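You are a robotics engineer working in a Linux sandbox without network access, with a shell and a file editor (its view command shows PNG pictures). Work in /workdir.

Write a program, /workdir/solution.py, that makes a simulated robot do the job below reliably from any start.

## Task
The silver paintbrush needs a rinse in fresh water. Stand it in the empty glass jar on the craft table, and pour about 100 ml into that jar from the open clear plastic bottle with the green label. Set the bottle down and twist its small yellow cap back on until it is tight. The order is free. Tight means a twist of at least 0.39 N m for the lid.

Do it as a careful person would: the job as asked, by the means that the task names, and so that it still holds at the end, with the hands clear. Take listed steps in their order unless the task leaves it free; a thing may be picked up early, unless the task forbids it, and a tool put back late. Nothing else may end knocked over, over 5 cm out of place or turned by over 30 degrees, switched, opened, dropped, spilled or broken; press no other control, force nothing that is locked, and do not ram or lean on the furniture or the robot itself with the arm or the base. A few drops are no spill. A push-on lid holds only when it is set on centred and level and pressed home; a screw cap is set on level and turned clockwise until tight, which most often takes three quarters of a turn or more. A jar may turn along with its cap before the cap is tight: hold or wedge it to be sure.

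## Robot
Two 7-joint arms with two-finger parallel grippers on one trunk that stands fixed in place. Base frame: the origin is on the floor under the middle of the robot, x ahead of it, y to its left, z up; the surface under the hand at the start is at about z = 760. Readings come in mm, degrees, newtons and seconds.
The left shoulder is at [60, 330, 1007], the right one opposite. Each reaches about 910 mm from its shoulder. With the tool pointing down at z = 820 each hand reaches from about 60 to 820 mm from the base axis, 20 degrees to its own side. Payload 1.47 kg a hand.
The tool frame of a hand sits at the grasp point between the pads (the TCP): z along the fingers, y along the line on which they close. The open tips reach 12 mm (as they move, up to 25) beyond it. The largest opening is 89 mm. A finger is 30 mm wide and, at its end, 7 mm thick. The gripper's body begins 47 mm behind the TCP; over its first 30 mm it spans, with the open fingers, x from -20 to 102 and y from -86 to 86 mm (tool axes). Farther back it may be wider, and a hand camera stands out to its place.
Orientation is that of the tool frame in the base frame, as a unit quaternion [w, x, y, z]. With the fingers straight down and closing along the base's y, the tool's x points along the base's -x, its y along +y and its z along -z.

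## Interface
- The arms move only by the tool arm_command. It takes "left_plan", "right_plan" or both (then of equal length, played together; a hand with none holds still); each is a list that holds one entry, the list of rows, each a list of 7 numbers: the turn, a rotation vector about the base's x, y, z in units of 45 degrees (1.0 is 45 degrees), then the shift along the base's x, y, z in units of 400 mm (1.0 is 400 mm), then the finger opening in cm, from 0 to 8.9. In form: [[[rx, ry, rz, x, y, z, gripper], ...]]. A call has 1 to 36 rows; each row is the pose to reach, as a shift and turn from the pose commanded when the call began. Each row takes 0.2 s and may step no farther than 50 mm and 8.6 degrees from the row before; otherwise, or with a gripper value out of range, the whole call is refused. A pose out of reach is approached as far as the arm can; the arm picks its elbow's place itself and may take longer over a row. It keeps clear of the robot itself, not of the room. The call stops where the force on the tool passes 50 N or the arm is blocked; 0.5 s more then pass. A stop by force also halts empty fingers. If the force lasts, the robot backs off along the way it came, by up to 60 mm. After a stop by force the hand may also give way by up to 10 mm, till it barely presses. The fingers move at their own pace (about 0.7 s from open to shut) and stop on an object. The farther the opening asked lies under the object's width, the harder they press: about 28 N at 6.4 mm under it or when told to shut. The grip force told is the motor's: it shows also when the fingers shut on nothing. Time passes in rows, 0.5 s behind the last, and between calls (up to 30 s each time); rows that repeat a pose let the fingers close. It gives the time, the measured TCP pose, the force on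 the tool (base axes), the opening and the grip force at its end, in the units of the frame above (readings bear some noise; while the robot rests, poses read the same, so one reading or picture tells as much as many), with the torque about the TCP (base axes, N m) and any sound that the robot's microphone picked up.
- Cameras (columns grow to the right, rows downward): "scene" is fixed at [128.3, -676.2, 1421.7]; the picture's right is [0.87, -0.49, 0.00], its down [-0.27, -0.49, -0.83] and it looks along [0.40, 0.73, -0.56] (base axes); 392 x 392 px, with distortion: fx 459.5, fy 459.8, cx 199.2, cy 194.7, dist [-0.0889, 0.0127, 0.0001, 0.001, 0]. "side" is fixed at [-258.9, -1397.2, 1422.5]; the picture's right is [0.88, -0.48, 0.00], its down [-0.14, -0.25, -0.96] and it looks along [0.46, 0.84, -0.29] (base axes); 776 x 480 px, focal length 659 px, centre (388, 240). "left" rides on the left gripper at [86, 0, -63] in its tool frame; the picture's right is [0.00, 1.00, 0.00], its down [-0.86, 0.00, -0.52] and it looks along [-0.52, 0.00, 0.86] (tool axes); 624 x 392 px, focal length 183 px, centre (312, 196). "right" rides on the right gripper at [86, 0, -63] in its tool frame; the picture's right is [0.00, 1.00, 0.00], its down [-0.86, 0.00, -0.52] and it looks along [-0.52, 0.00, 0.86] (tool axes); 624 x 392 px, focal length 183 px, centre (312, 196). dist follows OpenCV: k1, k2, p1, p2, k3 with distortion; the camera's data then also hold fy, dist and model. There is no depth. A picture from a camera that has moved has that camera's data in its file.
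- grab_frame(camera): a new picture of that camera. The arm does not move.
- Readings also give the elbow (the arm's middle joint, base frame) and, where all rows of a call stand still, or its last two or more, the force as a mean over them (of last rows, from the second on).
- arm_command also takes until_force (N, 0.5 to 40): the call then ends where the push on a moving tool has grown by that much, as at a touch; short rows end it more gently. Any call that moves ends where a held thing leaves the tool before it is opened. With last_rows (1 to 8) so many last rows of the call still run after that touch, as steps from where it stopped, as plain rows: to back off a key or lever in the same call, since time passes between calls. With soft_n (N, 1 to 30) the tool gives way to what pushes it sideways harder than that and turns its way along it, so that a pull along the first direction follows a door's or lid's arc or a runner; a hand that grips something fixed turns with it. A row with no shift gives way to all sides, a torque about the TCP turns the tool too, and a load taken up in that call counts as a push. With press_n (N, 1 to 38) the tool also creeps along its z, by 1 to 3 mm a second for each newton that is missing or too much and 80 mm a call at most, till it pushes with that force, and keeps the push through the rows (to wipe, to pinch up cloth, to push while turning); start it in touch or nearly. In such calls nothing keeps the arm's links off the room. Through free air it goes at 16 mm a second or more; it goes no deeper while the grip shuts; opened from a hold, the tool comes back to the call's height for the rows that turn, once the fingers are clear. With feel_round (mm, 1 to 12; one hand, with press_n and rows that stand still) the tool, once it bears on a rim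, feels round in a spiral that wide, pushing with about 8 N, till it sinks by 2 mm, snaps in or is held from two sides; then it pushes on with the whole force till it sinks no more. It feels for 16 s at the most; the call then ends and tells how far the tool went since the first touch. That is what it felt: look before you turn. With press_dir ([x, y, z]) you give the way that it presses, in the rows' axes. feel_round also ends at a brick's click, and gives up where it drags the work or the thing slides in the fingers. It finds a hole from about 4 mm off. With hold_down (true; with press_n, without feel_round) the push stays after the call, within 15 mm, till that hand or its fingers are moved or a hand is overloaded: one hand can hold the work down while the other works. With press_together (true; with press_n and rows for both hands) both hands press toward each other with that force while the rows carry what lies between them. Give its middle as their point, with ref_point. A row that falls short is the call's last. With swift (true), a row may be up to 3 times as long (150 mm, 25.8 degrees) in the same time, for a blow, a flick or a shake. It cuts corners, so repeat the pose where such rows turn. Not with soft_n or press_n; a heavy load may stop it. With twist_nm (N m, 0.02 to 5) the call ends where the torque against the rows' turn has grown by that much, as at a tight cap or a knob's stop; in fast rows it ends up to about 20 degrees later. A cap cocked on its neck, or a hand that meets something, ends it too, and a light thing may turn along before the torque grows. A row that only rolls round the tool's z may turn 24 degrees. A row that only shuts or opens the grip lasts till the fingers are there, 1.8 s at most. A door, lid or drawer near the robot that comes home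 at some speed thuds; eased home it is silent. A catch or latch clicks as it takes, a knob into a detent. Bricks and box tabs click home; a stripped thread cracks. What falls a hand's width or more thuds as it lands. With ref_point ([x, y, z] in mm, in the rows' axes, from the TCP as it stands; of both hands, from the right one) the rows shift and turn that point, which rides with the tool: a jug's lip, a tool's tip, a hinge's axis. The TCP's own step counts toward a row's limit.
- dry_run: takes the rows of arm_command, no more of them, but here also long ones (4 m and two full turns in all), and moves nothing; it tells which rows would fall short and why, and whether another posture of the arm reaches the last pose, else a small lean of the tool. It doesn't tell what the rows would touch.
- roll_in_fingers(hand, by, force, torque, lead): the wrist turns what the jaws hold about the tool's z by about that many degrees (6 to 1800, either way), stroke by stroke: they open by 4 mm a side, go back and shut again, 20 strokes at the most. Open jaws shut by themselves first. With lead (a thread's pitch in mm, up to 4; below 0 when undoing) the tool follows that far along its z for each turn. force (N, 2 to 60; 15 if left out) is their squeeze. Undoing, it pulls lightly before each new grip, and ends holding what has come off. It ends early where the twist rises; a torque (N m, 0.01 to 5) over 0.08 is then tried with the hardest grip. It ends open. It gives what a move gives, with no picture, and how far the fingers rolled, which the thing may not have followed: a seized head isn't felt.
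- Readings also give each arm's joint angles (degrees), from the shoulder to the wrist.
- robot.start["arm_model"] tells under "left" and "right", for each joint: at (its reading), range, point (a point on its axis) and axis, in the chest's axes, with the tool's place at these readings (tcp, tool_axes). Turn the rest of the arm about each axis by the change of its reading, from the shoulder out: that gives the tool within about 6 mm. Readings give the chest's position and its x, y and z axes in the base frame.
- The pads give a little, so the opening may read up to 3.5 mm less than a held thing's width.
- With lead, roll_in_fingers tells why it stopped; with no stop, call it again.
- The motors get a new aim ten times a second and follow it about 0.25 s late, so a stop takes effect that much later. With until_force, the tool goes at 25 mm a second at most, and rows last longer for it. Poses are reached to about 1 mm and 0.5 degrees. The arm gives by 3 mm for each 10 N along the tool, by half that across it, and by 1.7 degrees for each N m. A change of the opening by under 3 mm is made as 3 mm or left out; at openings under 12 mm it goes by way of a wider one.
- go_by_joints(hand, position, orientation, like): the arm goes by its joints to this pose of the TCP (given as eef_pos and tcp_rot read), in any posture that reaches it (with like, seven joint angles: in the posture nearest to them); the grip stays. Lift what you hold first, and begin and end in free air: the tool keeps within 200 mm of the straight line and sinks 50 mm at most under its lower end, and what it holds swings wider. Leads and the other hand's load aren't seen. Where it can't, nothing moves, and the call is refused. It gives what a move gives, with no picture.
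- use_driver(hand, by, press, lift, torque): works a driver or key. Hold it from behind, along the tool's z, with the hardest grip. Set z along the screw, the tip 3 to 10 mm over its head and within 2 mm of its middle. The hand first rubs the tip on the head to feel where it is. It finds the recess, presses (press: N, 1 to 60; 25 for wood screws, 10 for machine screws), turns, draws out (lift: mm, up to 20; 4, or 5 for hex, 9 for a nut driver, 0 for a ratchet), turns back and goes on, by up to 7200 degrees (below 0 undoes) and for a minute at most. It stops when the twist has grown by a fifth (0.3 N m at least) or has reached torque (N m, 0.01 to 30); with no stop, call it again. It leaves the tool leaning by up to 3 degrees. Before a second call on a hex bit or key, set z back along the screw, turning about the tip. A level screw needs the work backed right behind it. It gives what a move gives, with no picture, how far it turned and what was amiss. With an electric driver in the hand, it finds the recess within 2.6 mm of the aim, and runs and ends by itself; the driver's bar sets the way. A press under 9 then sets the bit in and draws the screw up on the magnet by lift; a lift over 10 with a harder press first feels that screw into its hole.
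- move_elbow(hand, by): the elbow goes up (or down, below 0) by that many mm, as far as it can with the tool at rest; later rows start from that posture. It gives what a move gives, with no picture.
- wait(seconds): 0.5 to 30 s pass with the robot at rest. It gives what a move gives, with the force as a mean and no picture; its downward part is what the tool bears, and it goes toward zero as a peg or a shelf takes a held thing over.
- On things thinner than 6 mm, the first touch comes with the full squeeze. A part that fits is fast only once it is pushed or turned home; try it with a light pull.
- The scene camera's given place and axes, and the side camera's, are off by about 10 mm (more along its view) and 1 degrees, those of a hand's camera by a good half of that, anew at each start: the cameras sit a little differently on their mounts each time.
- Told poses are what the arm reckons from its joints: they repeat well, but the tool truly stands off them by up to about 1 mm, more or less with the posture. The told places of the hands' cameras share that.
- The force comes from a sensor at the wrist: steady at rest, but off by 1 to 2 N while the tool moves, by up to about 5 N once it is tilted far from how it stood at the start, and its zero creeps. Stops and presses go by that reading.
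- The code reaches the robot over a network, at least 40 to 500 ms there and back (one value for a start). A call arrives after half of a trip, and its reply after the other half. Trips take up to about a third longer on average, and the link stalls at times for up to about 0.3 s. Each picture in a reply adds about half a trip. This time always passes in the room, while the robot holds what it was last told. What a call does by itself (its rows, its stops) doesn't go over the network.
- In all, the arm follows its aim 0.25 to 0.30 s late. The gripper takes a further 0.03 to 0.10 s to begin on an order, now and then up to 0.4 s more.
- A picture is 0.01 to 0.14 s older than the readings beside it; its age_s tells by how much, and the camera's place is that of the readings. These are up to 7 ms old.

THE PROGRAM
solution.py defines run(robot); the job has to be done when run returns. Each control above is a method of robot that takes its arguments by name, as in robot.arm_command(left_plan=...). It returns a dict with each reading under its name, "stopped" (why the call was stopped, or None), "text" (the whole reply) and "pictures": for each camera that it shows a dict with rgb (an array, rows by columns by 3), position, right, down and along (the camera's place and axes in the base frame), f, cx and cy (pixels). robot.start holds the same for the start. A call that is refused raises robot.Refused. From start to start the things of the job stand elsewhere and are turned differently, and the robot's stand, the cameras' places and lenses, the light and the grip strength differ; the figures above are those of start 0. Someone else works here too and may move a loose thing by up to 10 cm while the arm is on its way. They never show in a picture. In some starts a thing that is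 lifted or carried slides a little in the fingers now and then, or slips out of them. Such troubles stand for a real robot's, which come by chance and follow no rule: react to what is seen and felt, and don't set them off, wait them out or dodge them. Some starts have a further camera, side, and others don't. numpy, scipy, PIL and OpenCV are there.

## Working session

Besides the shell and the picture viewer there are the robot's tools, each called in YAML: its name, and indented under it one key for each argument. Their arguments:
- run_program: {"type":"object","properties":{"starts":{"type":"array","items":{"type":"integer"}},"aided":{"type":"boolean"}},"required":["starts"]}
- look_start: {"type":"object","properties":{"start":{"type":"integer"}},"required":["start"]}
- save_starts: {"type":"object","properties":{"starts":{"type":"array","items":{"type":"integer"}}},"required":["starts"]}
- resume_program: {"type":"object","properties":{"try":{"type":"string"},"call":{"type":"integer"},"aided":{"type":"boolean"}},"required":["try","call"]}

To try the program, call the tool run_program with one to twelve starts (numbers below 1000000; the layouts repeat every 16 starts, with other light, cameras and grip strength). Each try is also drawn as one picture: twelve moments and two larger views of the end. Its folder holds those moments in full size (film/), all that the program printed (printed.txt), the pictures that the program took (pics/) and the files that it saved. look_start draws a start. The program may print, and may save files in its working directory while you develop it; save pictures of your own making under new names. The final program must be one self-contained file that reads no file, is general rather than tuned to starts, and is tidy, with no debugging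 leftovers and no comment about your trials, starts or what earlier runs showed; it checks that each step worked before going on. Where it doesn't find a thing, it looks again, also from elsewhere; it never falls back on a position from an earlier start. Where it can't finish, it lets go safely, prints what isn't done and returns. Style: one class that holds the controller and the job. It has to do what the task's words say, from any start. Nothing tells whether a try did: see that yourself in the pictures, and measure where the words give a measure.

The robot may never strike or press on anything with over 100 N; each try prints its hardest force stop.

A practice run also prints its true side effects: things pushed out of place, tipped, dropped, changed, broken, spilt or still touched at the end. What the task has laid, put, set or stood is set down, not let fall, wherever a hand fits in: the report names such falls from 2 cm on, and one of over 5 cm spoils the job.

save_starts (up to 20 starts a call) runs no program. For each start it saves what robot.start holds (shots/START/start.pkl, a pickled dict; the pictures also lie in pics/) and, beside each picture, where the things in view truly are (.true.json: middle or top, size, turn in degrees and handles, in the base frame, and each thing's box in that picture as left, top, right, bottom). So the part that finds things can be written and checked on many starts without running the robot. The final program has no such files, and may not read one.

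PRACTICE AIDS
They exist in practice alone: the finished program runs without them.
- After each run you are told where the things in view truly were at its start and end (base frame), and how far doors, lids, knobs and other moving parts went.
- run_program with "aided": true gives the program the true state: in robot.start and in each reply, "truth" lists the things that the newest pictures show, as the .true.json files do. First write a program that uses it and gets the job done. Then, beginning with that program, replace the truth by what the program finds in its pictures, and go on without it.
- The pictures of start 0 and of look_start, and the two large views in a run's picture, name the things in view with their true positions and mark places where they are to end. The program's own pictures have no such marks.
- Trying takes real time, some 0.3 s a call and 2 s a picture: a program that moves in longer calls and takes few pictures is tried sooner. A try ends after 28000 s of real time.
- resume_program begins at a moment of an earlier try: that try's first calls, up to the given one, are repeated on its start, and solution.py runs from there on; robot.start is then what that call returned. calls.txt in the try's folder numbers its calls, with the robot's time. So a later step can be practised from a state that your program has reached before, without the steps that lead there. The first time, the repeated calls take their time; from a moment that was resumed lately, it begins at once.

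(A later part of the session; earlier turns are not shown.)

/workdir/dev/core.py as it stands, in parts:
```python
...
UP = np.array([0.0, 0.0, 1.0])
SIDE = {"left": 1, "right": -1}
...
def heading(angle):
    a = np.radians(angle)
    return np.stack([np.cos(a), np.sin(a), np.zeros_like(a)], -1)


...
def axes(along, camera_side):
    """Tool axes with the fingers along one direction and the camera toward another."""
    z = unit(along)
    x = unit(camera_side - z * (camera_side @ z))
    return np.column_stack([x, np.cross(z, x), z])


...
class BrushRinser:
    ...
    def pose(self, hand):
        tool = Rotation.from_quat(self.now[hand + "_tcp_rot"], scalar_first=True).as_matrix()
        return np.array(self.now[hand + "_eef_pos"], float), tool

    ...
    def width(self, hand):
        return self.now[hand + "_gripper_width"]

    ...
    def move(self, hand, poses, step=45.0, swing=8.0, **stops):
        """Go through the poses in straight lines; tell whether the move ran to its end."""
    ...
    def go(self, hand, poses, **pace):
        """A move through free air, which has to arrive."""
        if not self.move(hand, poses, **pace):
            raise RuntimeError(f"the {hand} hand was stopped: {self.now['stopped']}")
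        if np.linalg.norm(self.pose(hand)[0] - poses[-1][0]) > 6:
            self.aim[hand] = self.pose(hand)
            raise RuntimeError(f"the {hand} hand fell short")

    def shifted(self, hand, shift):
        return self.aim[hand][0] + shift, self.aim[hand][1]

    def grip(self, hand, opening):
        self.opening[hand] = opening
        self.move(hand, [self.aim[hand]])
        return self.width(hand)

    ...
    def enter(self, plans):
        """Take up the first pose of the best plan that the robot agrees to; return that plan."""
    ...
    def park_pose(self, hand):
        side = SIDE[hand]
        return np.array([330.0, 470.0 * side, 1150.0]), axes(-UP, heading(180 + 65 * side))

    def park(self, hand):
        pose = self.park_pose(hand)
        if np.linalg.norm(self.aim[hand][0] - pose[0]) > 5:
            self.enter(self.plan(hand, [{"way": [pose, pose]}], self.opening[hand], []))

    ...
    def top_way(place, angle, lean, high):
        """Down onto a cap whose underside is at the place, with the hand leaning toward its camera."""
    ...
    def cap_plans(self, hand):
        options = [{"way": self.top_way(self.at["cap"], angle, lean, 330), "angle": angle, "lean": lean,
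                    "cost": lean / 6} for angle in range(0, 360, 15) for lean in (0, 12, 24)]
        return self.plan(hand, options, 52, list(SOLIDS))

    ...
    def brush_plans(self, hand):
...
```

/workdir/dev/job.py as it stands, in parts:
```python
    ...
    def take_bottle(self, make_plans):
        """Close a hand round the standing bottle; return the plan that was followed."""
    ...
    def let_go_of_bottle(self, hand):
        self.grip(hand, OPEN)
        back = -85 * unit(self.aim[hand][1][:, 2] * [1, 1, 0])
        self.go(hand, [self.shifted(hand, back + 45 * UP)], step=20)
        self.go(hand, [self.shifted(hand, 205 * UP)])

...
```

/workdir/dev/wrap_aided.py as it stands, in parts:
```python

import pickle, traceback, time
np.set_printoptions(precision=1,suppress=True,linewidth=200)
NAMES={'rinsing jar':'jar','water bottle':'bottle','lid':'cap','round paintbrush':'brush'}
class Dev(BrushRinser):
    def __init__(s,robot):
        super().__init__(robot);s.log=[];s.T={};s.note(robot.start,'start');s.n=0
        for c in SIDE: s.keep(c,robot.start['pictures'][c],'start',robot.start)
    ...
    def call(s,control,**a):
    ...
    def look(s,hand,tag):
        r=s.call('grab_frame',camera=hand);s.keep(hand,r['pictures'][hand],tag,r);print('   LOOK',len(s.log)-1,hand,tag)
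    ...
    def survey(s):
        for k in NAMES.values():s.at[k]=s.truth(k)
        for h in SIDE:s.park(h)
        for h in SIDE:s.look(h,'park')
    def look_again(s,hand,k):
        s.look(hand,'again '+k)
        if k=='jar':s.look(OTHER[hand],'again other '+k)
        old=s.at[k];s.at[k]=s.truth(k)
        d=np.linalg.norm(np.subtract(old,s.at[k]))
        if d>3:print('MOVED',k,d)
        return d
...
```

View /workdir/dev/m.png

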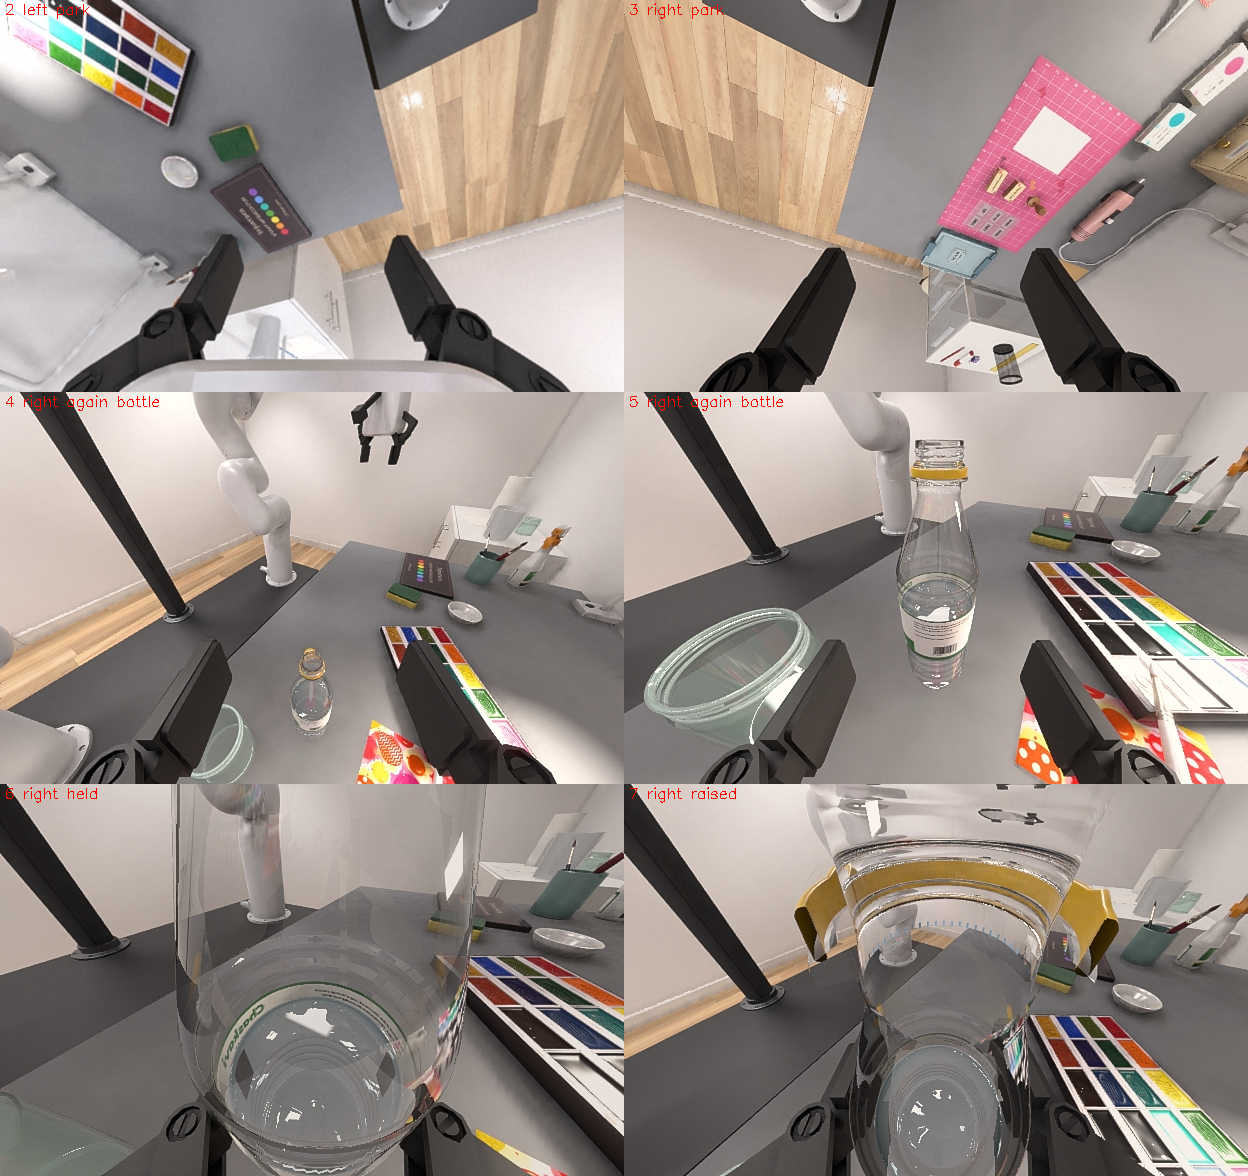

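```bash
cd /workdir; ls runs; for r in runs/002* runs/003* runs/004*; do echo == $r; grep -v '^W ' $r/printed.txt | cut -c1-260 | head -30; done; cat runs/007_start0/calls.txt | cut -c1-200
```

```text
002_start0
003_start0
004_start0
005_start0
007_start0
== runs/002_start0
['Refused', 'start']
[{'name': 'round paintbrush', 'centre': [626.0, -52.0, 777.0], 'size': [213.0, 11.0, 11.0], 'yaw': 90.0, 'tilt': 10, 'foot_top_z': [756.0, 798.0]}, {'name': 'rinse jar', 'top': [324.0, -156.0, 765.0], 'size': [60.0, 60.0], 'yaw': -31.0}, {'name': 'water bottle
GO 2.520660638809204 [] None [382.0, 200.1, 1149.4] [30.7, -23.1, -6.4, 109.3, -2.5, 93.7, -155.4]
t: 2.1
left_eef_pos: [382.0, 200.1, 1149.4]
left_tcp_rot: [0.0, 0.0, 1.0, 0.0]
left_wrist_force: [-0.3, -0.5, 0.1]
left_moment: [0.08, -0.05, 0.0]
left_gripper_width: 88.8
left_gripper_force: 0.0
left_joint angles: [30.7, -23.1, -6.4, 109.3, -2.5, 93.7, -155.4]
left_elbow: [5.0, 368.9, 1297.1]
right_eef_pos: [351.9, -169.5, 1205.3]
right_tcp_rot: [0.0, 0.002, 1.0, -0.002]
right_wrist_force: [-0.3, -0.1, -0.1]
right_moment: [0.02, -0.05, 0.01]
right_gripper_width: 88.8
right_gripper_force: 0.1
right_joint angles: [70.5, -25.7, -27.5, 98.0, -12.0, 105.0, -137.5]
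right_elbow: [55.0, -418.0, 1291.0]
left joints allow a turn about the tool's z of: [20.0, -360.0]
chest position: [0.1, 0.0, 1007.1]
chest axes: [[1.0, 0.0, 0.0], [0.0, 1.0, 0.0], [0.0, 0.0, 1.0]]
['stopped', 'text', 't', 'left_eef_pos', 'left_tcp_rot', 'left_wrist_force', 'left_moment', 'left_gripper_width', 'left_gripper_force', 'left_joint angles', 'left_elbow', 'right_eef_pos', 'right_tcp_rot', 'right_wrist_force', 'right_moment', 'right_gripper_wid
{'stopped': None, 'text': 'every row is in reach', 'every row is in reach': '', 'truth': [{'name': 'round paintbrush', 'centre': [626.0, -52.0, 777.0], 'size': [213.0, 11.0, 11.0], 'yaw': 90.0, 'tilt': 10, 'foot_top_z': [756.0, 798.0]}, {'name': 'rinse jar', '
{'stopped': None, 'text': 'left hand would fall short: row 7, 8, 9, 10, 11, 12, 13, 14, 15, 16, 17, 18 (row 7: the arm is stretched; short by 19.0 mm and 3.0 degrees; no clear posture reaches the last pose from here)', 'left hand would fall short': 'row 7, 8, 
t: 5.0
left_eef_pos: [382.0, 200.1, 1149.4]
left_tcp_rot: [0.0, 0.0, 1.0, 0.0]
left_wrist_force: [-0.5, -0.6, 0.2]
== runs/003_start0
GO right 2.2 None [399.8, -450.3, 1099.7] F [0.0, 0.0, -0.2] M [0.0, -0.01, 0.0] w 88.8 0.1 [59.8, -47.0, -49.5, 114.4, -34.2, 98.7, -164.4] 
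GO right 5.5 None [520.3, -430.1, 900.0] F [0.4, -0.4, 0.0] M [0.02, -0.01, 0.03] w 88.8 0.2 [131.1, -84.1, -120.7, 40.7, 4.7, 133.8, -116.7] 
GO left 9.0 None [439.9, 55.9, 1044.6] F [-0.5, 0.0, 0.0] M [0.01, 0.0, 0.07] w 88.8 0.1 [20.5, 1.8, -16.1, 130.5, 81.6, 89.7, -132.9] 
GO left 10.7 None [439.8, 55.2, 844.6] F [-0.1, -0.2, -0.5] M [-0.06, 0.03, 0.0] w 88.8 0.0 [19.3, 31.7, -14.9, 127.3, 87.3, 92.3, -158.6] 
PIC left [{'name': 'water bottle', 'centre': [421.0, -47.0, 866.0], 'size': [64.0, 64.0, 213.0], 'yaw': -77.0, 'tilt': 0, 'foot_top_z': [760.0, 973.0]}, {'name': 'lid', 'centre': [350.0, 70.0, 766.0], 'size': [32.0, 32.0, 13.0], 'yaw': -90.0, 'tilt': 0, 'foot_
PIC right [{'name': 'water bottle', 'centre': [421.0, -47.0, 866.0], 'size': [64.0, 64.0, 213.0], 'yaw': -77.0, 'tilt': 0, 'foot_top_z': [760.0, 973.0]}, {'name': 'lid', 'centre': [350.0, 70.0, 766.0], 'size': [32.0, 32.0, 13.0], 'yaw': -90.0, 'tilt': 0, 'foot
GO left 12.3 None [438.7, 55.9, 904.2] F [-0.5, 0.1, -0.7] M [-0.1, 0.03, 0.04] w 88.8 0.0 [19.7, 21.4, -15.5, 130.5, 85.3, 91.1, -151.6] 
GO left 20.8 None [439.2, 55.4, 844.7] F [-0.2, 0.1, -0.4] M [-0.04, 0.03, 0.03] w 88.8 0.0 [18.2, 31.5, -13.8, 127.3, 86.9, 91.8, -158.5] 
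GO left 22.5 None [420.3, -53.0, 845.1] F [-0.5, -0.3, -0.5] M [-0.05, 0.02, 0.05] w 88.8 0.0 [27.8, 31.4, -7.0, 126.3, 99.7, 82.6, -157.0] 
GRIP left 28.1 None [420.2, -52.7, 845.4] F [-0.41, 0.06, -0.09] M [-0.09, 0.02, 0.02] w 60.1 27.2 [27.8, 31.3, -7.0, 126.4, 99.8, 82.6, -157.1] 
PIC left [{'name': 'water bottle', 'centre': [421.0, -47.0, 866.0], 'size': [64.0, 64.0, 213.0], 'yaw': -77.0, 'tilt': 0, 'foot_top_z': [760.0, 973.0]}, {'name': 'lid', 'centre': [350.0, 70.0, 766.0], 'size': [32.0, 32.0, 13.0], 'yaw': -90.0, 'tilt': 0, 'foot_
GO left 32.8 None [419.8, -52.6, 904.3] F [-0.3, 0.0, -3.0] M [0.0, 0.01, 0.03] w 58.8 28.0 [27.9, 21.8, -7.0, 129.1, 97.6, 80.9, -150.2] 
GO left 93.9 None [420.0, -52.3, 974.7] F [0.0, 0.0, -3.3] M [-0.03, 0.03, -0.01] w 58.4 27.8 [28.0, 11.5, -6.9, 130.4, 95.3, 78.9, -141.2] 
GO left 95.6 None [333.5, -98.4, 978.3] F [-0.4, -0.2, -2.9] M [0.03, 0.01, 0.05] w 58.4 28.1 [34.5, 2.1, 0.0, 141.2, 105.8, 70.1, -144.5] 
GO left 102.2 stopped in row 10 (left hand): the force on the tool passed its limit at 50 N (the readings are from after the stop); the commanded pose is now the measured one [343.3, -62.5, 870.3] F [-0.2, -1.4, -2.9] M [-0.03, 0.01, -0.01] w 59.1 27.9 [41.7, 
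PIC right [{'name': 'water bottle', 'centre': [347.0, -45.0, 864.0], 'size': [64.0, 64.0, 213.0], 'yaw': -84.0, 'tilt': 31, 'foot_top_z': [753.0, 975.0]}, {'name': 'lid', 'centre': [350.0, 70.0, 766.0], 'size': [32.0, 32.0, 13.0], 'yaw': -90.0, 'tilt': 0, 'foo
GO left 108.5 None [348.2, -38.4, 859.0] F [-2.7, -9.9, 16.0] M [0.23, 0.05, 0.11] w 58.8 28.1 [42.6, 2.2, 5.0, 138.5, 38.2, 29.6, -84.7] ['stops so far: 1, the hardest at 50 N']
TH 60
GO left 118.0 None [347.4, -26.3, 852.1] F [0.4, -0.6, -3.3] M [-0.09, 0.09, -0.02] w 58.4 26.8 [43.0, 2.4, 4.4, 138.5, 28.3, 31.0, -75.8] ['stops so far: 1, the hardest at 50 N']
TH 65
GO left 127.6 None [348.3, -23.7, 857.9] F [-0.3, -0.2, -3.5] M [-0.16, -0.01, 0.01] w 58.4 27.2 [43.6, 2.3, 4.1, 136.3, 18.2, 34.8, -66.5] ['stops so far: 1, the hardest at 50 N']
TH 70
GO left 137.0 None [349.2, -21.4, 862.9] F [-0.3, -0.1, -3.3] M [-0.15, -0.01, 0.01] w 58.4 26.7 [44.1, 2.4, 4.1, 134.4, 11.7, 38.1, -60.4] ['stops so far: 1, the hardest at 50 N']
TH 74
PIC right [{'name': 'water bottle', 'centre': [352.0, -4.0, 866.0], 'size': [64.0, 64.0, 213.0], 'yaw': -72.0, 'tilt': 59, 'foot_top_z': [778.0, 953.0]}, {'name': 'lid', 'centre': [351.0, 83.0, 766.0], 'size': [32.0, 32.0, 13.0], 'yaw': -93.0, 'tilt': 0, 'foot
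GO left 146.5 None [349.0, -20.1, 866.6] F [0.0, 0.1, -3.2] M [-0.19, 0.03, 0.0] w 58.4 27.0 [44.6, 2.7, 4.2, 132.8, 6.8, 40.8, -56.0] ['stops so far: 1, the hardest at 50 N']
TH 77
PIC right [{'name': 'water bottle', 'centre': [352.0, -3.0, 870.0], 'size': [64.0, 64.0, 213.0], 'yaw': -70.0, 'tilt': 62, 'foot_top_z': [786.0, 954.0]}, {'name': 'lid', 'centre': [351.0, 83.0, 766.0], 'size': [32.0, 32.0, 13.0], 'yaw': -93.0, 'tilt': 0, 'foot
GO left 155.7 None [349.1, -18.4, 870.1] F [-0.3, -0.2, -3.3] M [-0.15, -0.03, 0.0] w 58.4 27.1 [45.1, 3.0, 4.3, 131.2, 3.2, 43.7, -52.7] ['stops so far: 1, the hardest at 50 N']
TH 80
== runs/004_start0
GO right 2.2 None [399.8, -450.3, 1099.7] F [0.0, 0.0, -0.2] M [0.0, -0.01, 0.0] w 88.8 0.1 [59.8, -47.0, -49.5, 114.4, -34.2, 98.7, -164.4] 
GO right 5.3 None [480.5, -340.3, 879.5] F [0.3, -0.5, -0.3] M [0.04, 0.02, -0.01] w 88.8 0.2 [124.9, -74.1, -123.2, 74.3, 5.8, 116.8, -122.1] 
GO left 8.8 None [440.2, 56.4, 1044.6] F [-0.5, -0.4, 0.2] M [0.03, 0.0, 0.05] w 88.8 0.1 [20.5, 2.0, -16.2, 130.3, 81.5, 90.0, -132.6] 
GO left 10.5 None [439.6, 55.5, 845.0] F [0.2, -0.2, 0.0] M [0.02, 0.02, -0.03] w 88.8 0.0 [19.1, 31.5, -14.6, 127.2, 87.0, 92.1, -158.6] 
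GO left 12.2 None [419.9, -53.1, 844.5] F [-0.2, -0.1, -0.2] M [-0.01, 0.02, 0.01] w 88.8 0.2 [27.1, 31.4, -6.1, 126.3, 99.3, 82.1, -157.2] 
GRIP left 14.1 None [420.1, -52.6, 844.8] F [-0.24, -0.3, -0.03] M [0.0, 0.03, -0.02] w 60.1 27.9 [27.0, 31.3, -6.2, 126.4, 99.3, 82.0, -157.1] 
GO left 15.5 None [420.1, -52.3, 904.2] F [-0.1, -0.2, -3.8] M [-0.11, 0.03, -0.01] w 60.1 27.9 [27.1, 21.6, -6.2, 129.2, 97.5, 80.4, -150.4] 
WIGGLE [0, 0, 10]
GO left 19.2 None [420.5, -52.5, 904.5] F [-0.05, -0.15, -3.57] M [-0.11, 0.04, 0.02] w 60.1 27.3 [27.0, 21.6, -6.0, 129.2, 97.5, 80.3, -150.4] 
GO left 21.4 None [420.3, -52.5, 904.7] F [-0.41, -0.2, -3.6] M [-0.07, 0.03, 0.05] w 60.1 28.2 [26.9, 21.5, -5.9, 129.2, 97.5, 80.3, -150.4] 
GO left 23.5 None [420.6, -52.5, 904.6] F [-0.23, -0.43, -3.46] M [-0.05, 0.03, 0.02] w 60.1 27.3 [26.8, 21.5, -5.8, 129.2, 97.5, 80.3, -150.4] 
GO left 25.6 None [419.6, -52.1, 905.0] F [-0.34, -0.42, -3.3] M [0.0, 0.0, 0.08] w 60.1 27.1 [26.7, 21.4, -5.7, 129.3, 97.4, 80.2, -150.4] 
WIGGLE [0, 0, -10]
GO left 27.7 None [419.8, -52.4, 904.6] F [-0.13, -0.12, -3.25] M [-0.01, 0.03, -0.02] w 60.1 28.2 [29.1, 21.6, -8.2, 129.2, 97.9, 81.0, -150.4] 
GO left 29.8 None [419.9, -52.4, 904.8] F [-0.42, 0.04, -3.43] M [-0.07, 0.04, 0.03] w 60.1 27.6 [29.0, 21.6, -8.1, 129.2, 97.9, 81.0, -150.3] 
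GO left 31.9 None [419.7, -52.4, 904.6] F [0.07, -0.01, -3.75] M [-0.12, 0.04, -0.02] w 60.1 27.7 [28.9, 21.6, -8.0, 129.3, 97.9, 80.9, -150.4] 
GO left 34.0 None [419.4, -52.5, 904.6] F [0.01, -0.34, -3.23] M [-0.04, 0.03, -0.03] w 60.1 26.8 [28.8, 21.6, -7.9, 129.3, 97.9, 80.9, -150.4] 
WIGGLE [10, 0, 0]
GO left 36.1 None [419.6, -52.4, 904.8] F [-0.26, -0.15, -3.45] M [-0.03, 0.02, 0.0] w 60.1 27.9 [28.6, 21.6, -7.8, 129.3, 97.8, 80.9, -150.4] 
GO left 38.2 None [419.9, -52.2, 904.8] F [-0.23, -0.26, -3.28] M [-0.05, 0.03, 0.0] w 60.1 27.3 [28.5, 21.6, -7.7, 129.2, 97.8, 80.9, -150.3] 
GO left 40.3 None [419.8, -52.7, 904.7] F [-0.25, -0.38, -3.15] M [-0.03, 0.02, 0.0] w 60.1 27.5 [28.4, 21.6, -7.5, 129.3, 97.8, 80.8, -150.4] 
GO left 42.4 None [420.0, -52.5, 904.8] F [-0.23, -0.31, -3.42] M [-0.04, 0.03, 0.01] w 60.1 28.2 [28.3, 21.6, -7.4, 129.3, 97.8, 80.7, -150.4] 
WIGGLE [0, 0, 1]
GO left 44.5 None [420.0, -52.5, 904.7] F [-0.22, -0.32, -3.45] M [-0.03, 0.02, 0.0] w 60.1 27.3 [28.3, 21.6, -7.4, 129.3, 97.8, 80.7, -150.4] 
GO left 46.6 None [419.9, -52.6, 905.1] F [-0.31, -0.27, -3.57] M [-0.07, 0.03, 0.03] w 60.1 27.3 [28.3, 21.5, -7.3, 129.3, 97.8, 80.7, -150.3] 
GO left 48.7 None [419.9, -52.7, 904.9] F [-0.35, -0.18, -3.43] M [-0.01, 0.02, 0.03] w 60.1 27.7 [28.3, 21.5, -7.3, 129.3, 97.8, 80.7, -150.4] 
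GO left 50.8 None [419.9, -52.7, 904.7] F [-0.36, 0.07, -3.47] M [-0.03, 0.02, 0.03] w 60.1 28.0 [28.3, 21.6, -7.3, 129.2, 97.8, 80.7, -150.4] 
GO left 52.3 None [419.7, -52.7, 974.5] F [-0.1, -0.6, -3.3] M [-0.03, 0.03, -0.02] w 60.1 27.9 [28.4, 11.3, -7.2, 130.5, 95.4, 78.7, -141.4] 
GO left 54.5 None [326.6, -138.1, 957.1] F [-0.4, -0.7, -3.3] M [-0.02, 0.02, 0.03] w 60.1 27.7 [37.9, 8.3, 2.5, 137.2, 111.7, 67.2, -148.2] 
GO left 57.9 None [346.3, -32.5, 865.2] F [-0.3, 0.2, -3.5] M [-0.12, -0.02, 0.02] w 59.5 26.5 [41.2, 0.6, 5.8, 139.0, 36.7, 31.3, -83.3] 
1 2.6 s go_by_joints
2 2.7 s dry_run
3 4.9 s go_by_joints
4 5.1 s dry_run
5 5.2 s grab_frame
6 5.5 s grab_frame
7 9.1 s go_by_joints
8 9.2 s dry_run
9 9.4 s grab_frame
10 11.4 s arm_command
11 11.5 s grab_frame
12 14.1 s arm_command
13 15.9 s arm_command
14 16.1 s grab_frame
15 18.9 s arm_command
16 19.1 s grab_frame
17 22.8 s arm_command
```

```bash
cd /workdir; grep -E '^(PIC|TH)' runs/004*/printed.txt | cut -c1-150 | head -20; python3 - <<'E'
import pickle
L=pickle.load(open('runs/007_start0/log.pkl','rb'))
for l in L[5:]:print({k:v for k,v in l['now'].items() if k.startswith('right') or k=='t'},l['truth']['bottle'])
E
```

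```text
PIC right [{'name': 'water bottle', 'centre': [343.0, -48.0, 880.0], 'size': [64.0, 64.0, 213.0], 'yaw': -65.0, 'tilt': 59, 'foot_top_z': [791.0, 970.
TH 65 148.14384549150196
TH 70 132.74351650598854
TH 73 129.77260626915455
TH 76 127.17521827288402
PIC right [{'name': 'water bottle', 'centre': [344.0, -40.0, 872.0], 'size': [64.0, 64.0, 213.0], 'yaw': -45.0, 'tilt': 75, 'foot_top_z': [806.0, 938.
TH 78 125.85930403686861
PIC right [{'name': 'water bottle', 'centre': [345.0, -39.0, 875.0], 'size': [64.0, 64.0, 213.0], 'yaw': -42.0, 'tilt': 77, 'foot_top_z': [811.0, 938.
TH 80 124.0245869450754
PIC right [{'name': 'water bottle', 'centre': [345.0, -39.0, 876.0], 'size': [64.0, 64.0, 213.0], 'yaw': -37.0, 'tilt': 79, 'foot_top_z': [816.0, 936.
TH 82 122.7091806373976
PIC right [{'name': 'water bottle', 'centre': [345.0, -38.0, 879.0], 'size': [64.0, 64.0, 213.0], 'yaw': -32.0, 'tilt': 81, 'foot_top_z': [823.0, 936.
TH 84 120.96876303525262
PIC right [{'name': 'water bottle', 'centre': [345.0, -38.0, 881.0], 'size': [64.0, 64.0, 213.0], 'yaw': -28.0, 'tilt': 83, 'foot_top_z': [828.0, 934.
TH 86 119.63856625357587
PIC right [{'name': 'water bottle', 'centre': [345.0, -39.0, 883.0], 'size': [64.0, 64.0, 213.0], 'yaw': -23.0, 'tilt': 85, 'foot_top_z': [834.0, 933.
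PIC right [{'name': 'water bottle', 'centre': [421.0, -48.0, 867.0], 'size': [64.0, 64.0, 213.0], 'yaw': -80.0, 'tilt': 1, 'foot_top_z': [760.0, 974.0
PIC left [{'name': 'water bottle', 'centre': [421.0, -48.0, 867.0], 'size': [64.0, 64.0, 213.0], 'yaw': -80.0, 'tilt': 1, 'foot_top_z': [760.0, 974.0]
{'t': 11.4, 'right_eef_pos': [460.9, -115.8, 886.6], 'right_tcp_rot': [-0.576, 0.372, 0.647, 0.332], 'right_wrist_force': [0.5, -0.2, -0.2], 'right_moment': [0.02, 0.01, 0.06], 'right_gripper_width': 88.8, 'right_gripper_force': 0.1, 'right_joint angles': [-15.3, 38.4, 16.4, 106.8, 54.0, 95.8, -145.0], 'right_elbow': [278.2, -374.0, 1205.0], "right joints allow a turn about the tool's z of": [330.0, -30.0]} {'name': 'water bottle', 'centre': [421.0, -47.0, 866.0], 'size': [64.0, 64.0, 213.0], 'yaw': -77.0, 'tilt': 0, 'foot_top_z': [760.0, 973.0]}
{'t': 15.9, 'right_eef_pos': [418.4, -42.7, 842.3], 'right_tcp_rot': [-0.576, 0.374, 0.648, 0.331], 'right_wrist_force': [1.0, -0.7, -0.2], 'right_mean force': [0.87, -0.55, -0.07], 'right_moment': [0.05, 0.06, 0.03], 'right_gripper_width': 58.8, 'right_gripper_force': 27.0, 'right_joint angles': [-9.6, 40.1, 20.1, 114.4, 59.6, 84.5, -149.9], 'right_elbow': [286.0, -350.2, 1198.9], "right joints allow a turn about the tool's z of": [330.0, -90.0]} {'name': 'water bottle', 'centre': [421.0, -47.0, 867.0], 'size': [64.0, 64.0, 213.0], 'yaw': -76.0, 'tilt': 0, 'foot_top_z': [760.0, 973.0]}
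{'t': 18.9, 'right_eef_pos': [418.7, -43.0, 982.1], 'right_tcp_rot': [-0.574, 0.372, 0.648, 0.333], 'right_wrist_force': [0.7, -0.3, -3.1], 'right_moment': [0.02, 0.0, 0.08], 'right_gripper_width': 58.4, 'right_gripper_force': 27.7, 'right_joint angles': [-13.7, 21.0, 23.5, 117.6, 63.9, 93.9, -138.0], 'right_elbow': [211.1, -345.1, 1263.0], "right joints allow a turn about the tool's z of": [310.0, -40.0]} {'name': 'water bottle', 'centre': [423.0, -50.0, 968.0], 'size': [64.0, 64.0, 213.0], 'yaw': -75.0, 'tilt': 7, 'foot_top_z': [858.0, 1078.0]}
```

```bash
cd /workdir/dev; python3 - <<'E'
s=open('core.py').read()
s=s.replace("axes(-UP, heading(180 + 65 * side))","axes(-UP, heading(180 - 65 * side))")
open('core.py','w').write(s)
E
cat > wrap_slide.py <<'E'

class Slide(Dev):
    def rel(s,h,k,tag):
        p,R=s.pose(h);o=s.T[k]
        print('REL',k,tag,s.now['t'],'z',p[2],(np.array(o['centre'])-p).round(1),'tilt',o['tilt'],'yaw',o['yaw'],'w',s.width(h),s.now[h+'_gripper_force'],'F',s.now[h+'_wrist_force'])
    def shuffle(s,h,k):
        hold=s.aim[h];s.rel(h,k,'grip')
        for i in range(6):
            s.go(h,[s.shifted(h,20*UP)],step=15);s.rel(h,k,'up')
        d=heading(90)*SIDE[h]
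        for i in range(6):
            s.go(h,[s.shifted(h,60*d*(-1)**i)],step=20);s.rel(h,k,'side')
        s.call('wait',seconds=5);s.rel(h,k,'wait')
        s.move(h,[hold],step=5,until_force=4);s.rel(h,k,'down')
    def run(s):
        s.survey()
        h=s.take_bottle(s.pour_plans)['hand']
        s.shuffle(h,'bottle');s.let_go_of_bottle(h);s.park(h)
        for rep in range(2):
          for _ in range(3):
            plan=s.enter([p for h in SIDE for p in s.cap_plans(h)]);h=plan['hand']
            s.look_again(h,'cap');s.grip(h,52)
            w=s.top_way(s.at['cap'],plan['angle'],plan['lean'],330);s.go(h,w[1:2],step=30)
            if s.look_again(h,'cap')<3:break
            s.go(h,w[:1])
          s.move(h,w[2:],step=5,until_force=6);s.grip(h,0);s.shuffle(h,'cap');s.grip(h,52);s.go(h,[w[1],w[0]])
        s.grip(h,89);s.park(h)
        for _ in range(3):
            plan=s.enter(s.brush_plans('right') or s.brush_plans('left'));h=plan['hand'];w=plan['way']
            s.look_again(h,'brush');s.grip(h,30);s.go(h,w[1:3],step=30)
            if s.look_again(h,'brush')<5:break
            s.go(h,w[4:6])
        s.move(h,w[3:4],step=5,until_force=6);s.grip(h,0);s.look(h,'brush gripped');s.shuffle(h,'brush');s.grip(h,30);s.go(h,w[4:6])
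def run(robot):
    j=Slide(robot)
    try:j.run()
    except Exception:print(traceback.format_exc())
    pickle.dump(j.log,open('log.pkl','wb'))
E
python3 - <<'E'
s=open('/workdir/dev/wrap_aided.py').read()
s=s.replace("import pickle, traceback, time\n","import pickle, traceback, time\n_f=open('out.txt','w');_p=print\ndef print(*a):\n    _p(*a,file=_f);_f.flush()\n    if str(a[0]).startswith(('Traceback','!')):_p(*a)\n")
open('/workdir/dev/wrap_aided.py','w').write(s)
E
cat core.py job.py wrap_aided.py wrap_slide.py > ../solution.py
```

```text
(no output)
```

run_program:
  starts: [0,1,2,3,4,5,6,7]
  aided: true

```text
start 0: the program ran to its end; ended at 117 s after 71 calls; force stops 0; side effects: none; picture: runs/008_start0/film.png
truly, at the start (base frame, mm): round paintbrush middle [626.0, -52.0, 777.0], turned 90.0 degrees; rinse jar top [324.0, -156.0, 765.0], turned -31.0 degrees; water bottle middle [421.0, -47.0, 866.0], turned -77.0 degrees; rinsing jar middle [324.0, -156.0, 810.0], turned -31.0 degrees; lid middle [350.0, 70.0, 766.0], turned -90.0 degrees
truly, at the end (base frame, mm): round paintbrush middle [626.0, -52.0, 777.0], turned 90.0 degrees; rinse jar top [324.0, -156.0, 765.0], turned -31.0 degrees; water bottle middle [422.0, -47.0, 866.0], turned -76.0 degrees; rinsing jar middle [324.0, -156.0, 810.0], turned -31.0 degrees; lid middle [374.0, 148.0, 769.0], turned 12.0 degrees; ochre paint pan middle [517.0, 228.0, 773.0], turned -60.0 degrees; rust paint pan middle [544.0, 180.0, 774.0], turned -60.0 degrees; sepia paint pan middle [571.0, 133.0, 774.0], turned -60.0 degrees; cobalt paint pan middle [554.0, 249.0, 773.0], turned -60.0 degrees; violet paint pan middle [581.0, 201.0, 774.0], turned -60.0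 degrees; black paint pan middle [598.0, 85.0, 774.0], turned -60.0 degrees; navy paint pan middle [608.0, 153.0, 774.0], turned -60.0 degrees; watercolour box middle [623.0, 162.0, 770.0], turned -60.0 degrees; olive paint pan middle [590.0, 270.0, 773.0], turned -60.0 degrees; pine paint pan middle [617.0, 222.0, 774.0], turned -60.0 degrees; indigo paint pan middle [635.0, 106.0, 774.0], turned -60.0 degrees
Traceback (most recent call last):
  File "solution.py", line 729, in run
    try:j.run()
        ~~~~~^^
  File "solution.py", line 719, in run
    s.move(h,w[2:],step=5,until_force=6);s.grip(h,0);s.shuffle(h,'cap');s.grip(h,52);s.go(h,[w[1],w[0]])
                                                     ~~~~~~~~~^^^^^^^^^
  File "solution.py", line 705, in shuffle
    s.go(h,[s.shifted(h,60*d*(-1)**i)],step=20);s.rel(h,k,'side')
    ~~~~^^^^^^^^^^^^^^^^^^^^^^^^^^^^^^^^^^^^^^^
  File "solution.py", line 127, in go
    raise RuntimeError(f"the {hand} hand was stopped: {self.now['stopped']}")
RuntimeError: the left hand was stopped: stopped in row 4 (left hand): the held thing left the tool; the commanded pose is now the measured one

start 1: the program ran to its end; ended at 201 s after 108 calls; force stops 0; side effects: none; picture: runs/008_start1/film.png
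truly, at the start (base frame, mm): round paintbrush middle [676.0, -2.0, 777.0], turned 90.0 degrees; rinse jar top [341.0, -227.0, 765.0], turned -159.0 degrees; water bottle middle [497.0, -54.0, 866.0], turned -122.0 degrees; rinsing jar middle [341.0, -227.0, 810.0], turned -159.0 degrees; lid middle [400.0, 120.0, 766.0], turned -90.0 degrees; rust paint pan middle [594.0, 230.0, 774.0], turned -60.0 degrees; ochre paint pan middle [567.0, 278.0, 773.0], turned -60.0 degrees; sepia paint pan middle [621.0, 183.0, 774.0], turned -60.0 degrees; black paint pan middle [648.0, 135.0, 774.0], turned -60.0 degrees
truly, at the end (base frame, mm): round paintbrush middle [676.0, -2.0, 777.0], turned 90.0 degrees; rinse jar top [341.0, -227.0, 765.0], turned -159.0 degrees; water bottle middle [500.0, -52.0, 866.0], turned -120.0 degrees; rinsing jar middle [341.0, -227.0, 810.0], turned -159.0 degrees; balloon card middle [646.0, 12.0, 760.0], turned -90.0 degrees; lid middle [400.0, 120.0, 766.0], turned -90.0 degrees; white paint pan middle [676.0, 87.0, 774.0], turned -60.0 degrees; blank card middle [645.0, -335.0, 762.0], turned -92.0 degrees; black paint pan middle [648.0, 135.0, 774.0], turned -60.0 degrees; purple paint pan middle [712.0, 108.0, 774.0], turned -60.0 degrees; sepia paint pan middle [621.0, 183.0, 774.0], turned -60.0 degrees; sponge middle [565.0, 470.0, 776.0]; indigo paint pan middle [685.0, 156.0, 774.0], turned -60.0 degrees

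start 2: the program ran to its end; ended at 194 s after 108 calls; force stops 0; side effects: none; picture: runs/008_start2/film.png
truly, at the start (base frame, mm): round paintbrush middle [626.0, -2.0, 777.0], turned 90.0 degrees; rinse jar top [322.0, -28.0, 765.0], turned 83.0 degrees; water bottle middle [332.0, 218.0, 866.0], turned -143.0 degrees; rinsing jar middle [322.0, -28.0, 810.0], turned 83.0 degrees; lid middle [350.0, 120.0, 766.0], turned -90.0 degrees; ochre paint pan middle [517.0, 278.0, 773.0], turned -60.0 degrees; cobalt paint pan middle [554.0, 299.0, 773.0], turned -60.0 degrees
truly, at the end (base frame, mm): round paintbrush middle [626.0, -2.0, 777.0], turned 90.0 degrees; rinse jar top [322.0, -28.0, 765.0], turned 83.0 degrees; water bottle middle [332.0, 218.0, 866.0], turned -142.0 degrees; rinsing jar middle [322.0, -28.0, 810.0], turned 83.0 degrees; balloon card middle [596.0, 12.0, 760.0], turned -90.0 degrees; lid middle [350.0, 120.0, 766.0], turned -90.0 degrees; blank card middle [595.0, -335.0, 762.0], turned -92.0 degrees; white paint pan middle [626.0, 87.0, 774.0], turned -60.0 degrees; sponge middle [515.0, 470.0, 776.0]; black paint pan middle [598.0, 135.0, 774.0], turned -60.0 degrees; purple paint pan middle [662.0, 108.0, 774.0], turned -60.0 degrees; sepia paint pan middle [571.0, 183.0, 774.0], turned -60.0 degrees; indigo paint pan middle [635.0, 156.0, 774.0], turned -60.0 degrees; berry ink pad lid middle [788.0, -95.0, 773.0], turned -95.0 degrees

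start 3: the program ran to its end; ended at 199 s after 108 calls; force stops 0; side effects: none; picture: runs/008_start3/film.png
truly, at the start (base frame, mm): round paintbrush middle [626.0, -52.0, 777.0], turned 90.0 degrees; rinse jar top [400.0, -385.0, 765.0], turned 172.0 degrees; water bottle middle [221.0, -104.0, 866.0], turned -107.0 degrees; rinsing jar middle [400.0, -385.0, 810.0], turned 172.0 degrees; lid middle [350.0, 70.0, 766.0], turned -90.0 degrees; sepia paint pan middle [571.0, 133.0, 774.0], turned -60.0 degrees; black paint pan middle [598.0, 85.0, 774.0], turned -60.0 degrees; rust paint pan middle [544.0, 180.0, 774.0], turned -60.0 degrees; happy birthday stamp middle [525.0, -520.0, 774.0], turned -86.0 degrees
truly, at the end (base frame, mm): round paintbrush middle [625.0, -52.0, 777.0], turned 90.0 degrees; rinse jar top [400.0, -385.0, 765.0], turned 172.0 degrees; water bottle middle [220.0, -105.0, 866.0], turned -107.0 degrees; rinsing jar middle [400.0, -385.0, 810.0], turned 172.0 degrees; balloon card middle [596.0, -38.0, 760.0], turned -90.0 degrees; lid middle [350.0, 70.0, 766.0], turned -90.0 degrees; white paint pan middle [626.0, 37.0, 774.0], turned -60.0 degrees; blank card middle [595.0, -385.0, 762.0], turned -92.0 degrees; black paint pan middle [598.0, 85.0, 774.0], turned -60.0 degrees; sponge middle [515.0, 420.0, 776.0]; purple paint pan middle [662.0, 58.0, 774.0], turned -60.0 degrees; sepia paint pan middle [571.0, 133.0, 774.0], turned -60.0 degrees; indigo paint pan middle [635.0, 106.0, 774.0], turned -60.0 degrees

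start 4: the program ran to its end; ended at 196 s after 108 calls; force stops 0; side effects: none; picture: runs/008_start4/film.png
truly, at the start (base frame, mm): round paintbrush middle [676.0, -52.0, 777.0], turned 90.0 degrees; rinse jar top [306.0, -317.0, 765.0], turned 71.0 degrees; water bottle middle [379.0, -12.0, 866.0], turned -51.0 degrees; rinsing jar middle [306.0, -317.0, 810.0], turned 71.0 degrees; lid middle [400.0, 70.0, 766.0], turned -90.0 degrees; sepia paint pan middle [621.0, 133.0, 774.0], turned -60.0 degrees; rust paint pan middle [594.0, 180.0, 774.0], turned -60.0 degrees; black paint pan middle [648.0, 85.0, 774.0], turned -60.0 degrees; ochre paint pan middle [567.0, 228.0, 773.0], turned -60.0 degrees
truly, at the end (base frame, mm): round paintbrush middle [676.0, -51.0, 777.0], turned 90.0 degrees; rinse jar top [306.0, -317.0, 765.0], turned 71.0 degrees; water bottle middle [379.0, -12.0, 866.0], turned -51.0 degrees; rinsing jar middle [306.0, -317.0, 810.0], turned 71.0 degrees; balloon card middle [646.0, -38.0, 760.0], turned -90.0 degrees; lid middle [400.0, 71.0, 766.0], turned -90.0 degrees; white paint pan middle [676.0, 37.0, 774.0], turned -60.0 degrees; black paint pan middle [648.0, 85.0, 774.0], turned -60.0 degrees; blank card middle [645.0, -385.0, 762.0], turned -92.0 degrees; purple paint pan middle [712.0, 58.0, 774.0], turned -60.0 degrees; sepia paint pan middle [621.0, 133.0, 774.0], turned -60.0 degrees; indigo paint pan middle [685.0, 106.0, 774.0], turned -60.0 degrees; sponge middle [565.0, 420.0, 776.0]

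start 5: the program ran to its end; ended at 211 s after 108 calls; force stops 0; side effects: none; picture: runs/008_start5/film.png
truly, at the start (base frame, mm): round paintbrush middle [626.0, -52.0, 777.0], turned 90.0 degrees; rinse jar top [357.0, -420.0, 765.0], turned -53.0 degrees; water bottle middle [231.0, 78.0, 866.0], turned -74.0 degrees; rinsing jar middle [357.0, -420.0, 810.0], turned -53.0 degrees; lid middle [350.0, 70.0, 766.0], turned -90.0 degrees; rust paint pan middle [544.0, 180.0, 774.0], turned -60.0 degrees; sepia paint pan middle [571.0, 133.0, 774.0], turned -60.0 degrees; ochre paint pan middle [517.0, 228.0, 773.0], turned -60.0 degrees; black paint pan middle [598.0, 85.0, 774.0], turned -60.0 degrees
truly, at the end (base frame, mm): round paintbrush middle [626.0, -51.0, 777.0], turned 90.0 degrees; rinse jar top [357.0, -420.0, 765.0], turned -53.0 degrees; water bottle middle [230.0, 78.0, 866.0], turned -74.0 degrees; rinsing jar middle [357.0, -420.0, 810.0], turned -53.0 degrees; balloon card middle [596.0, -38.0, 760.0], turned -90.0 degrees; lid middle [350.0, 70.0, 766.0], turned -90.0 degrees; white paint pan middle [626.0, 37.0, 774.0], turned -60.0 degrees; blank card middle [595.0, -385.0, 762.0], turned -92.0 degrees; black paint pan middle [598.0, 85.0, 774.0], turned -60.0 degrees; sponge middle [515.0, 420.0, 776.0]; purple paint pan middle [662.0, 58.0, 774.0], turned -60.0 degrees; sepia paint pan middle [571.0, 133.0, 774.0], turned -60.0 degrees; indigo paint pan middle [635.0, 106.0, 774.0], turned -60.0 degrees

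start 6: the program ran to its end; ended at 200 s after 108 calls; force stops 0; side effects: none; picture: runs/008_start6/film.png
truly, at the start (base frame, mm): round paintbrush middle [626.0, -51.0, 777.0], turned 90.0 degrees; rinse jar top [264.0, -340.0, 765.0], turned 90.0 degrees; water bottle middle [263.0, 13.0, 866.0], turned -48.0 degrees; rinsing jar middle [264.0, -340.0, 810.0], turned 90.0 degrees; lid middle [350.0, 70.0, 766.0], turned -90.0 degrees; sepia paint pan middle [571.0, 133.0, 774.0], turned -60.0 degrees; rust paint pan middle [544.0, 180.0, 774.0], turned -60.0 degrees; black paint pan middle [598.0, 85.0, 774.0], turned -60.0 degrees; ochre paint pan middle [517.0, 228.0, 773.0], turned -60.0 degrees; white paint pan middle [626.0, 37.0, 774.0], turned -60.0 degrees; balloon card middle [596.0, -38.0, 760.0], turned -90.0 degrees; navy paint pan middle [608.0, 154.0, 774.0], turned -60.0 degrees; violet paint pan middle [581.0, 201.0, 774.0], turned -60.0 degrees; indigo paint pan middle [635.0, 106.0, 774.0], turned -60.0 degrees; cobalt paint pan middle [554.0, 249.0, 773.0], turned -60.0 degrees; watercolour box middle [623.0, 162.0, 770.0], turned -60.0 degrees
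truly, at the end (base frame, mm): round paintbrush middle [627.0, -52.0, 777.0], turned 90.0 degrees; rinse jar top [264.0, -340.0, 765.0], turned 90.0 degrees; water bottle middle [263.0, 13.0, 866.0], turned -48.0 degrees; rinsing jar middle [264.0, -340.0, 810.0], turned 90.0 degrees; balloon card middle [596.0, -38.0, 760.0], turned -90.0 degrees; lid middle [350.0, 70.0, 766.0], turned -90.0 degrees; white paint pan middle [626.0, 37.0, 774.0], turned -60.0 degrees; blank card middle [595.0, -385.0, 762.0], turned -92.0 degrees; black paint pan middle [598.0, 85.0, 774.0], turned -60.0 degrees; sponge middle [515.0, 420.0, 776.0]; purple paint pan middle [662.0, 58.0, 774.0], turned -60.0 degrees; sepia paint pan middle [571.0, 133.0, 774.0], turned -60.0 degrees; indigo paint pan middle [635.0, 106.0, 774.0], turned -60.0 degrees

start 7: the program ran to its end; ended at 205 s after 108 calls; force stops 0; side effects: none; picture: runs/008_start7/film.png
truly, at the start (base frame, mm): round paintbrush middle [676.0, -2.0, 777.0], turned 90.0 degrees; rinse jar top [350.0, -198.0, 765.0], turned 133.0 degrees; water bottle middle [424.0, -17.0, 866.0], turned 94.0 degrees; rinsing jar middle [350.0, -198.0, 810.0], turned 133.0 degrees; lid middle [400.0, 120.0, 766.0], turned -90.0 degrees; rust paint pan middle [594.0, 230.0, 774.0], turned -60.0 degrees; sepia paint pan middle [621.0, 183.0, 774.0], turned -60.0 degrees; ochre paint pan middle [567.0, 278.0, 773.0], turned -60.0 degrees; black paint pan middle [648.0, 135.0, 774.0], turned -60.0 degrees; balloon card middle [646.0, 12.0, 760.0], turned -90.0 degrees; white paint pan middle [676.0, 87.0, 774.0], turned -60.0 degrees; violet paint pan middle [631.0, 251.0, 774.0], turned -60.0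 degrees; navy paint pan middle [658.0, 203.0, 774.0], turned -60.0 degrees
truly, at the end (base frame, mm): round paintbrush middle [676.0, -2.0, 777.0], turned 90.0 degrees; rinse jar top [350.0, -198.0, 765.0], turned 133.0 degrees; water bottle middle [424.0, -18.0, 866.0], turned 94.0 degrees; rinsing jar middle [350.0, -198.0, 810.0], turned 133.0 degrees; balloon card middle [646.0, 12.0, 760.0], turned -90.0 degrees; lid middle [400.0, 120.0, 766.0], turned -90.0 degrees; white paint pan middle [676.0, 87.0, 774.0], turned -60.0 degrees; blank card middle [645.0, -335.0, 762.0], turned -92.0 degrees; black paint pan middle [648.0, 135.0, 774.0], turned -60.0 degrees; purple paint pan middle [712.0, 108.0, 774.0], turned -60.0 degrees; sepia paint pan middle [621.0, 183.0, 774.0], turned -60.0 degrees; sponge middle [565.0, 470.0, 776.0]; indigo paint pan middle [685.0, 156.0, 774.0], turned -60.0 degrees
```

```bash
cd /workdir; ls runs
```

```text
002_start0
003_start0
004_start0
005_start0
007_start0
008_start0
008_start1
008_start2
008_start3
008_start4
008_start5
008_start6
008_start7
```

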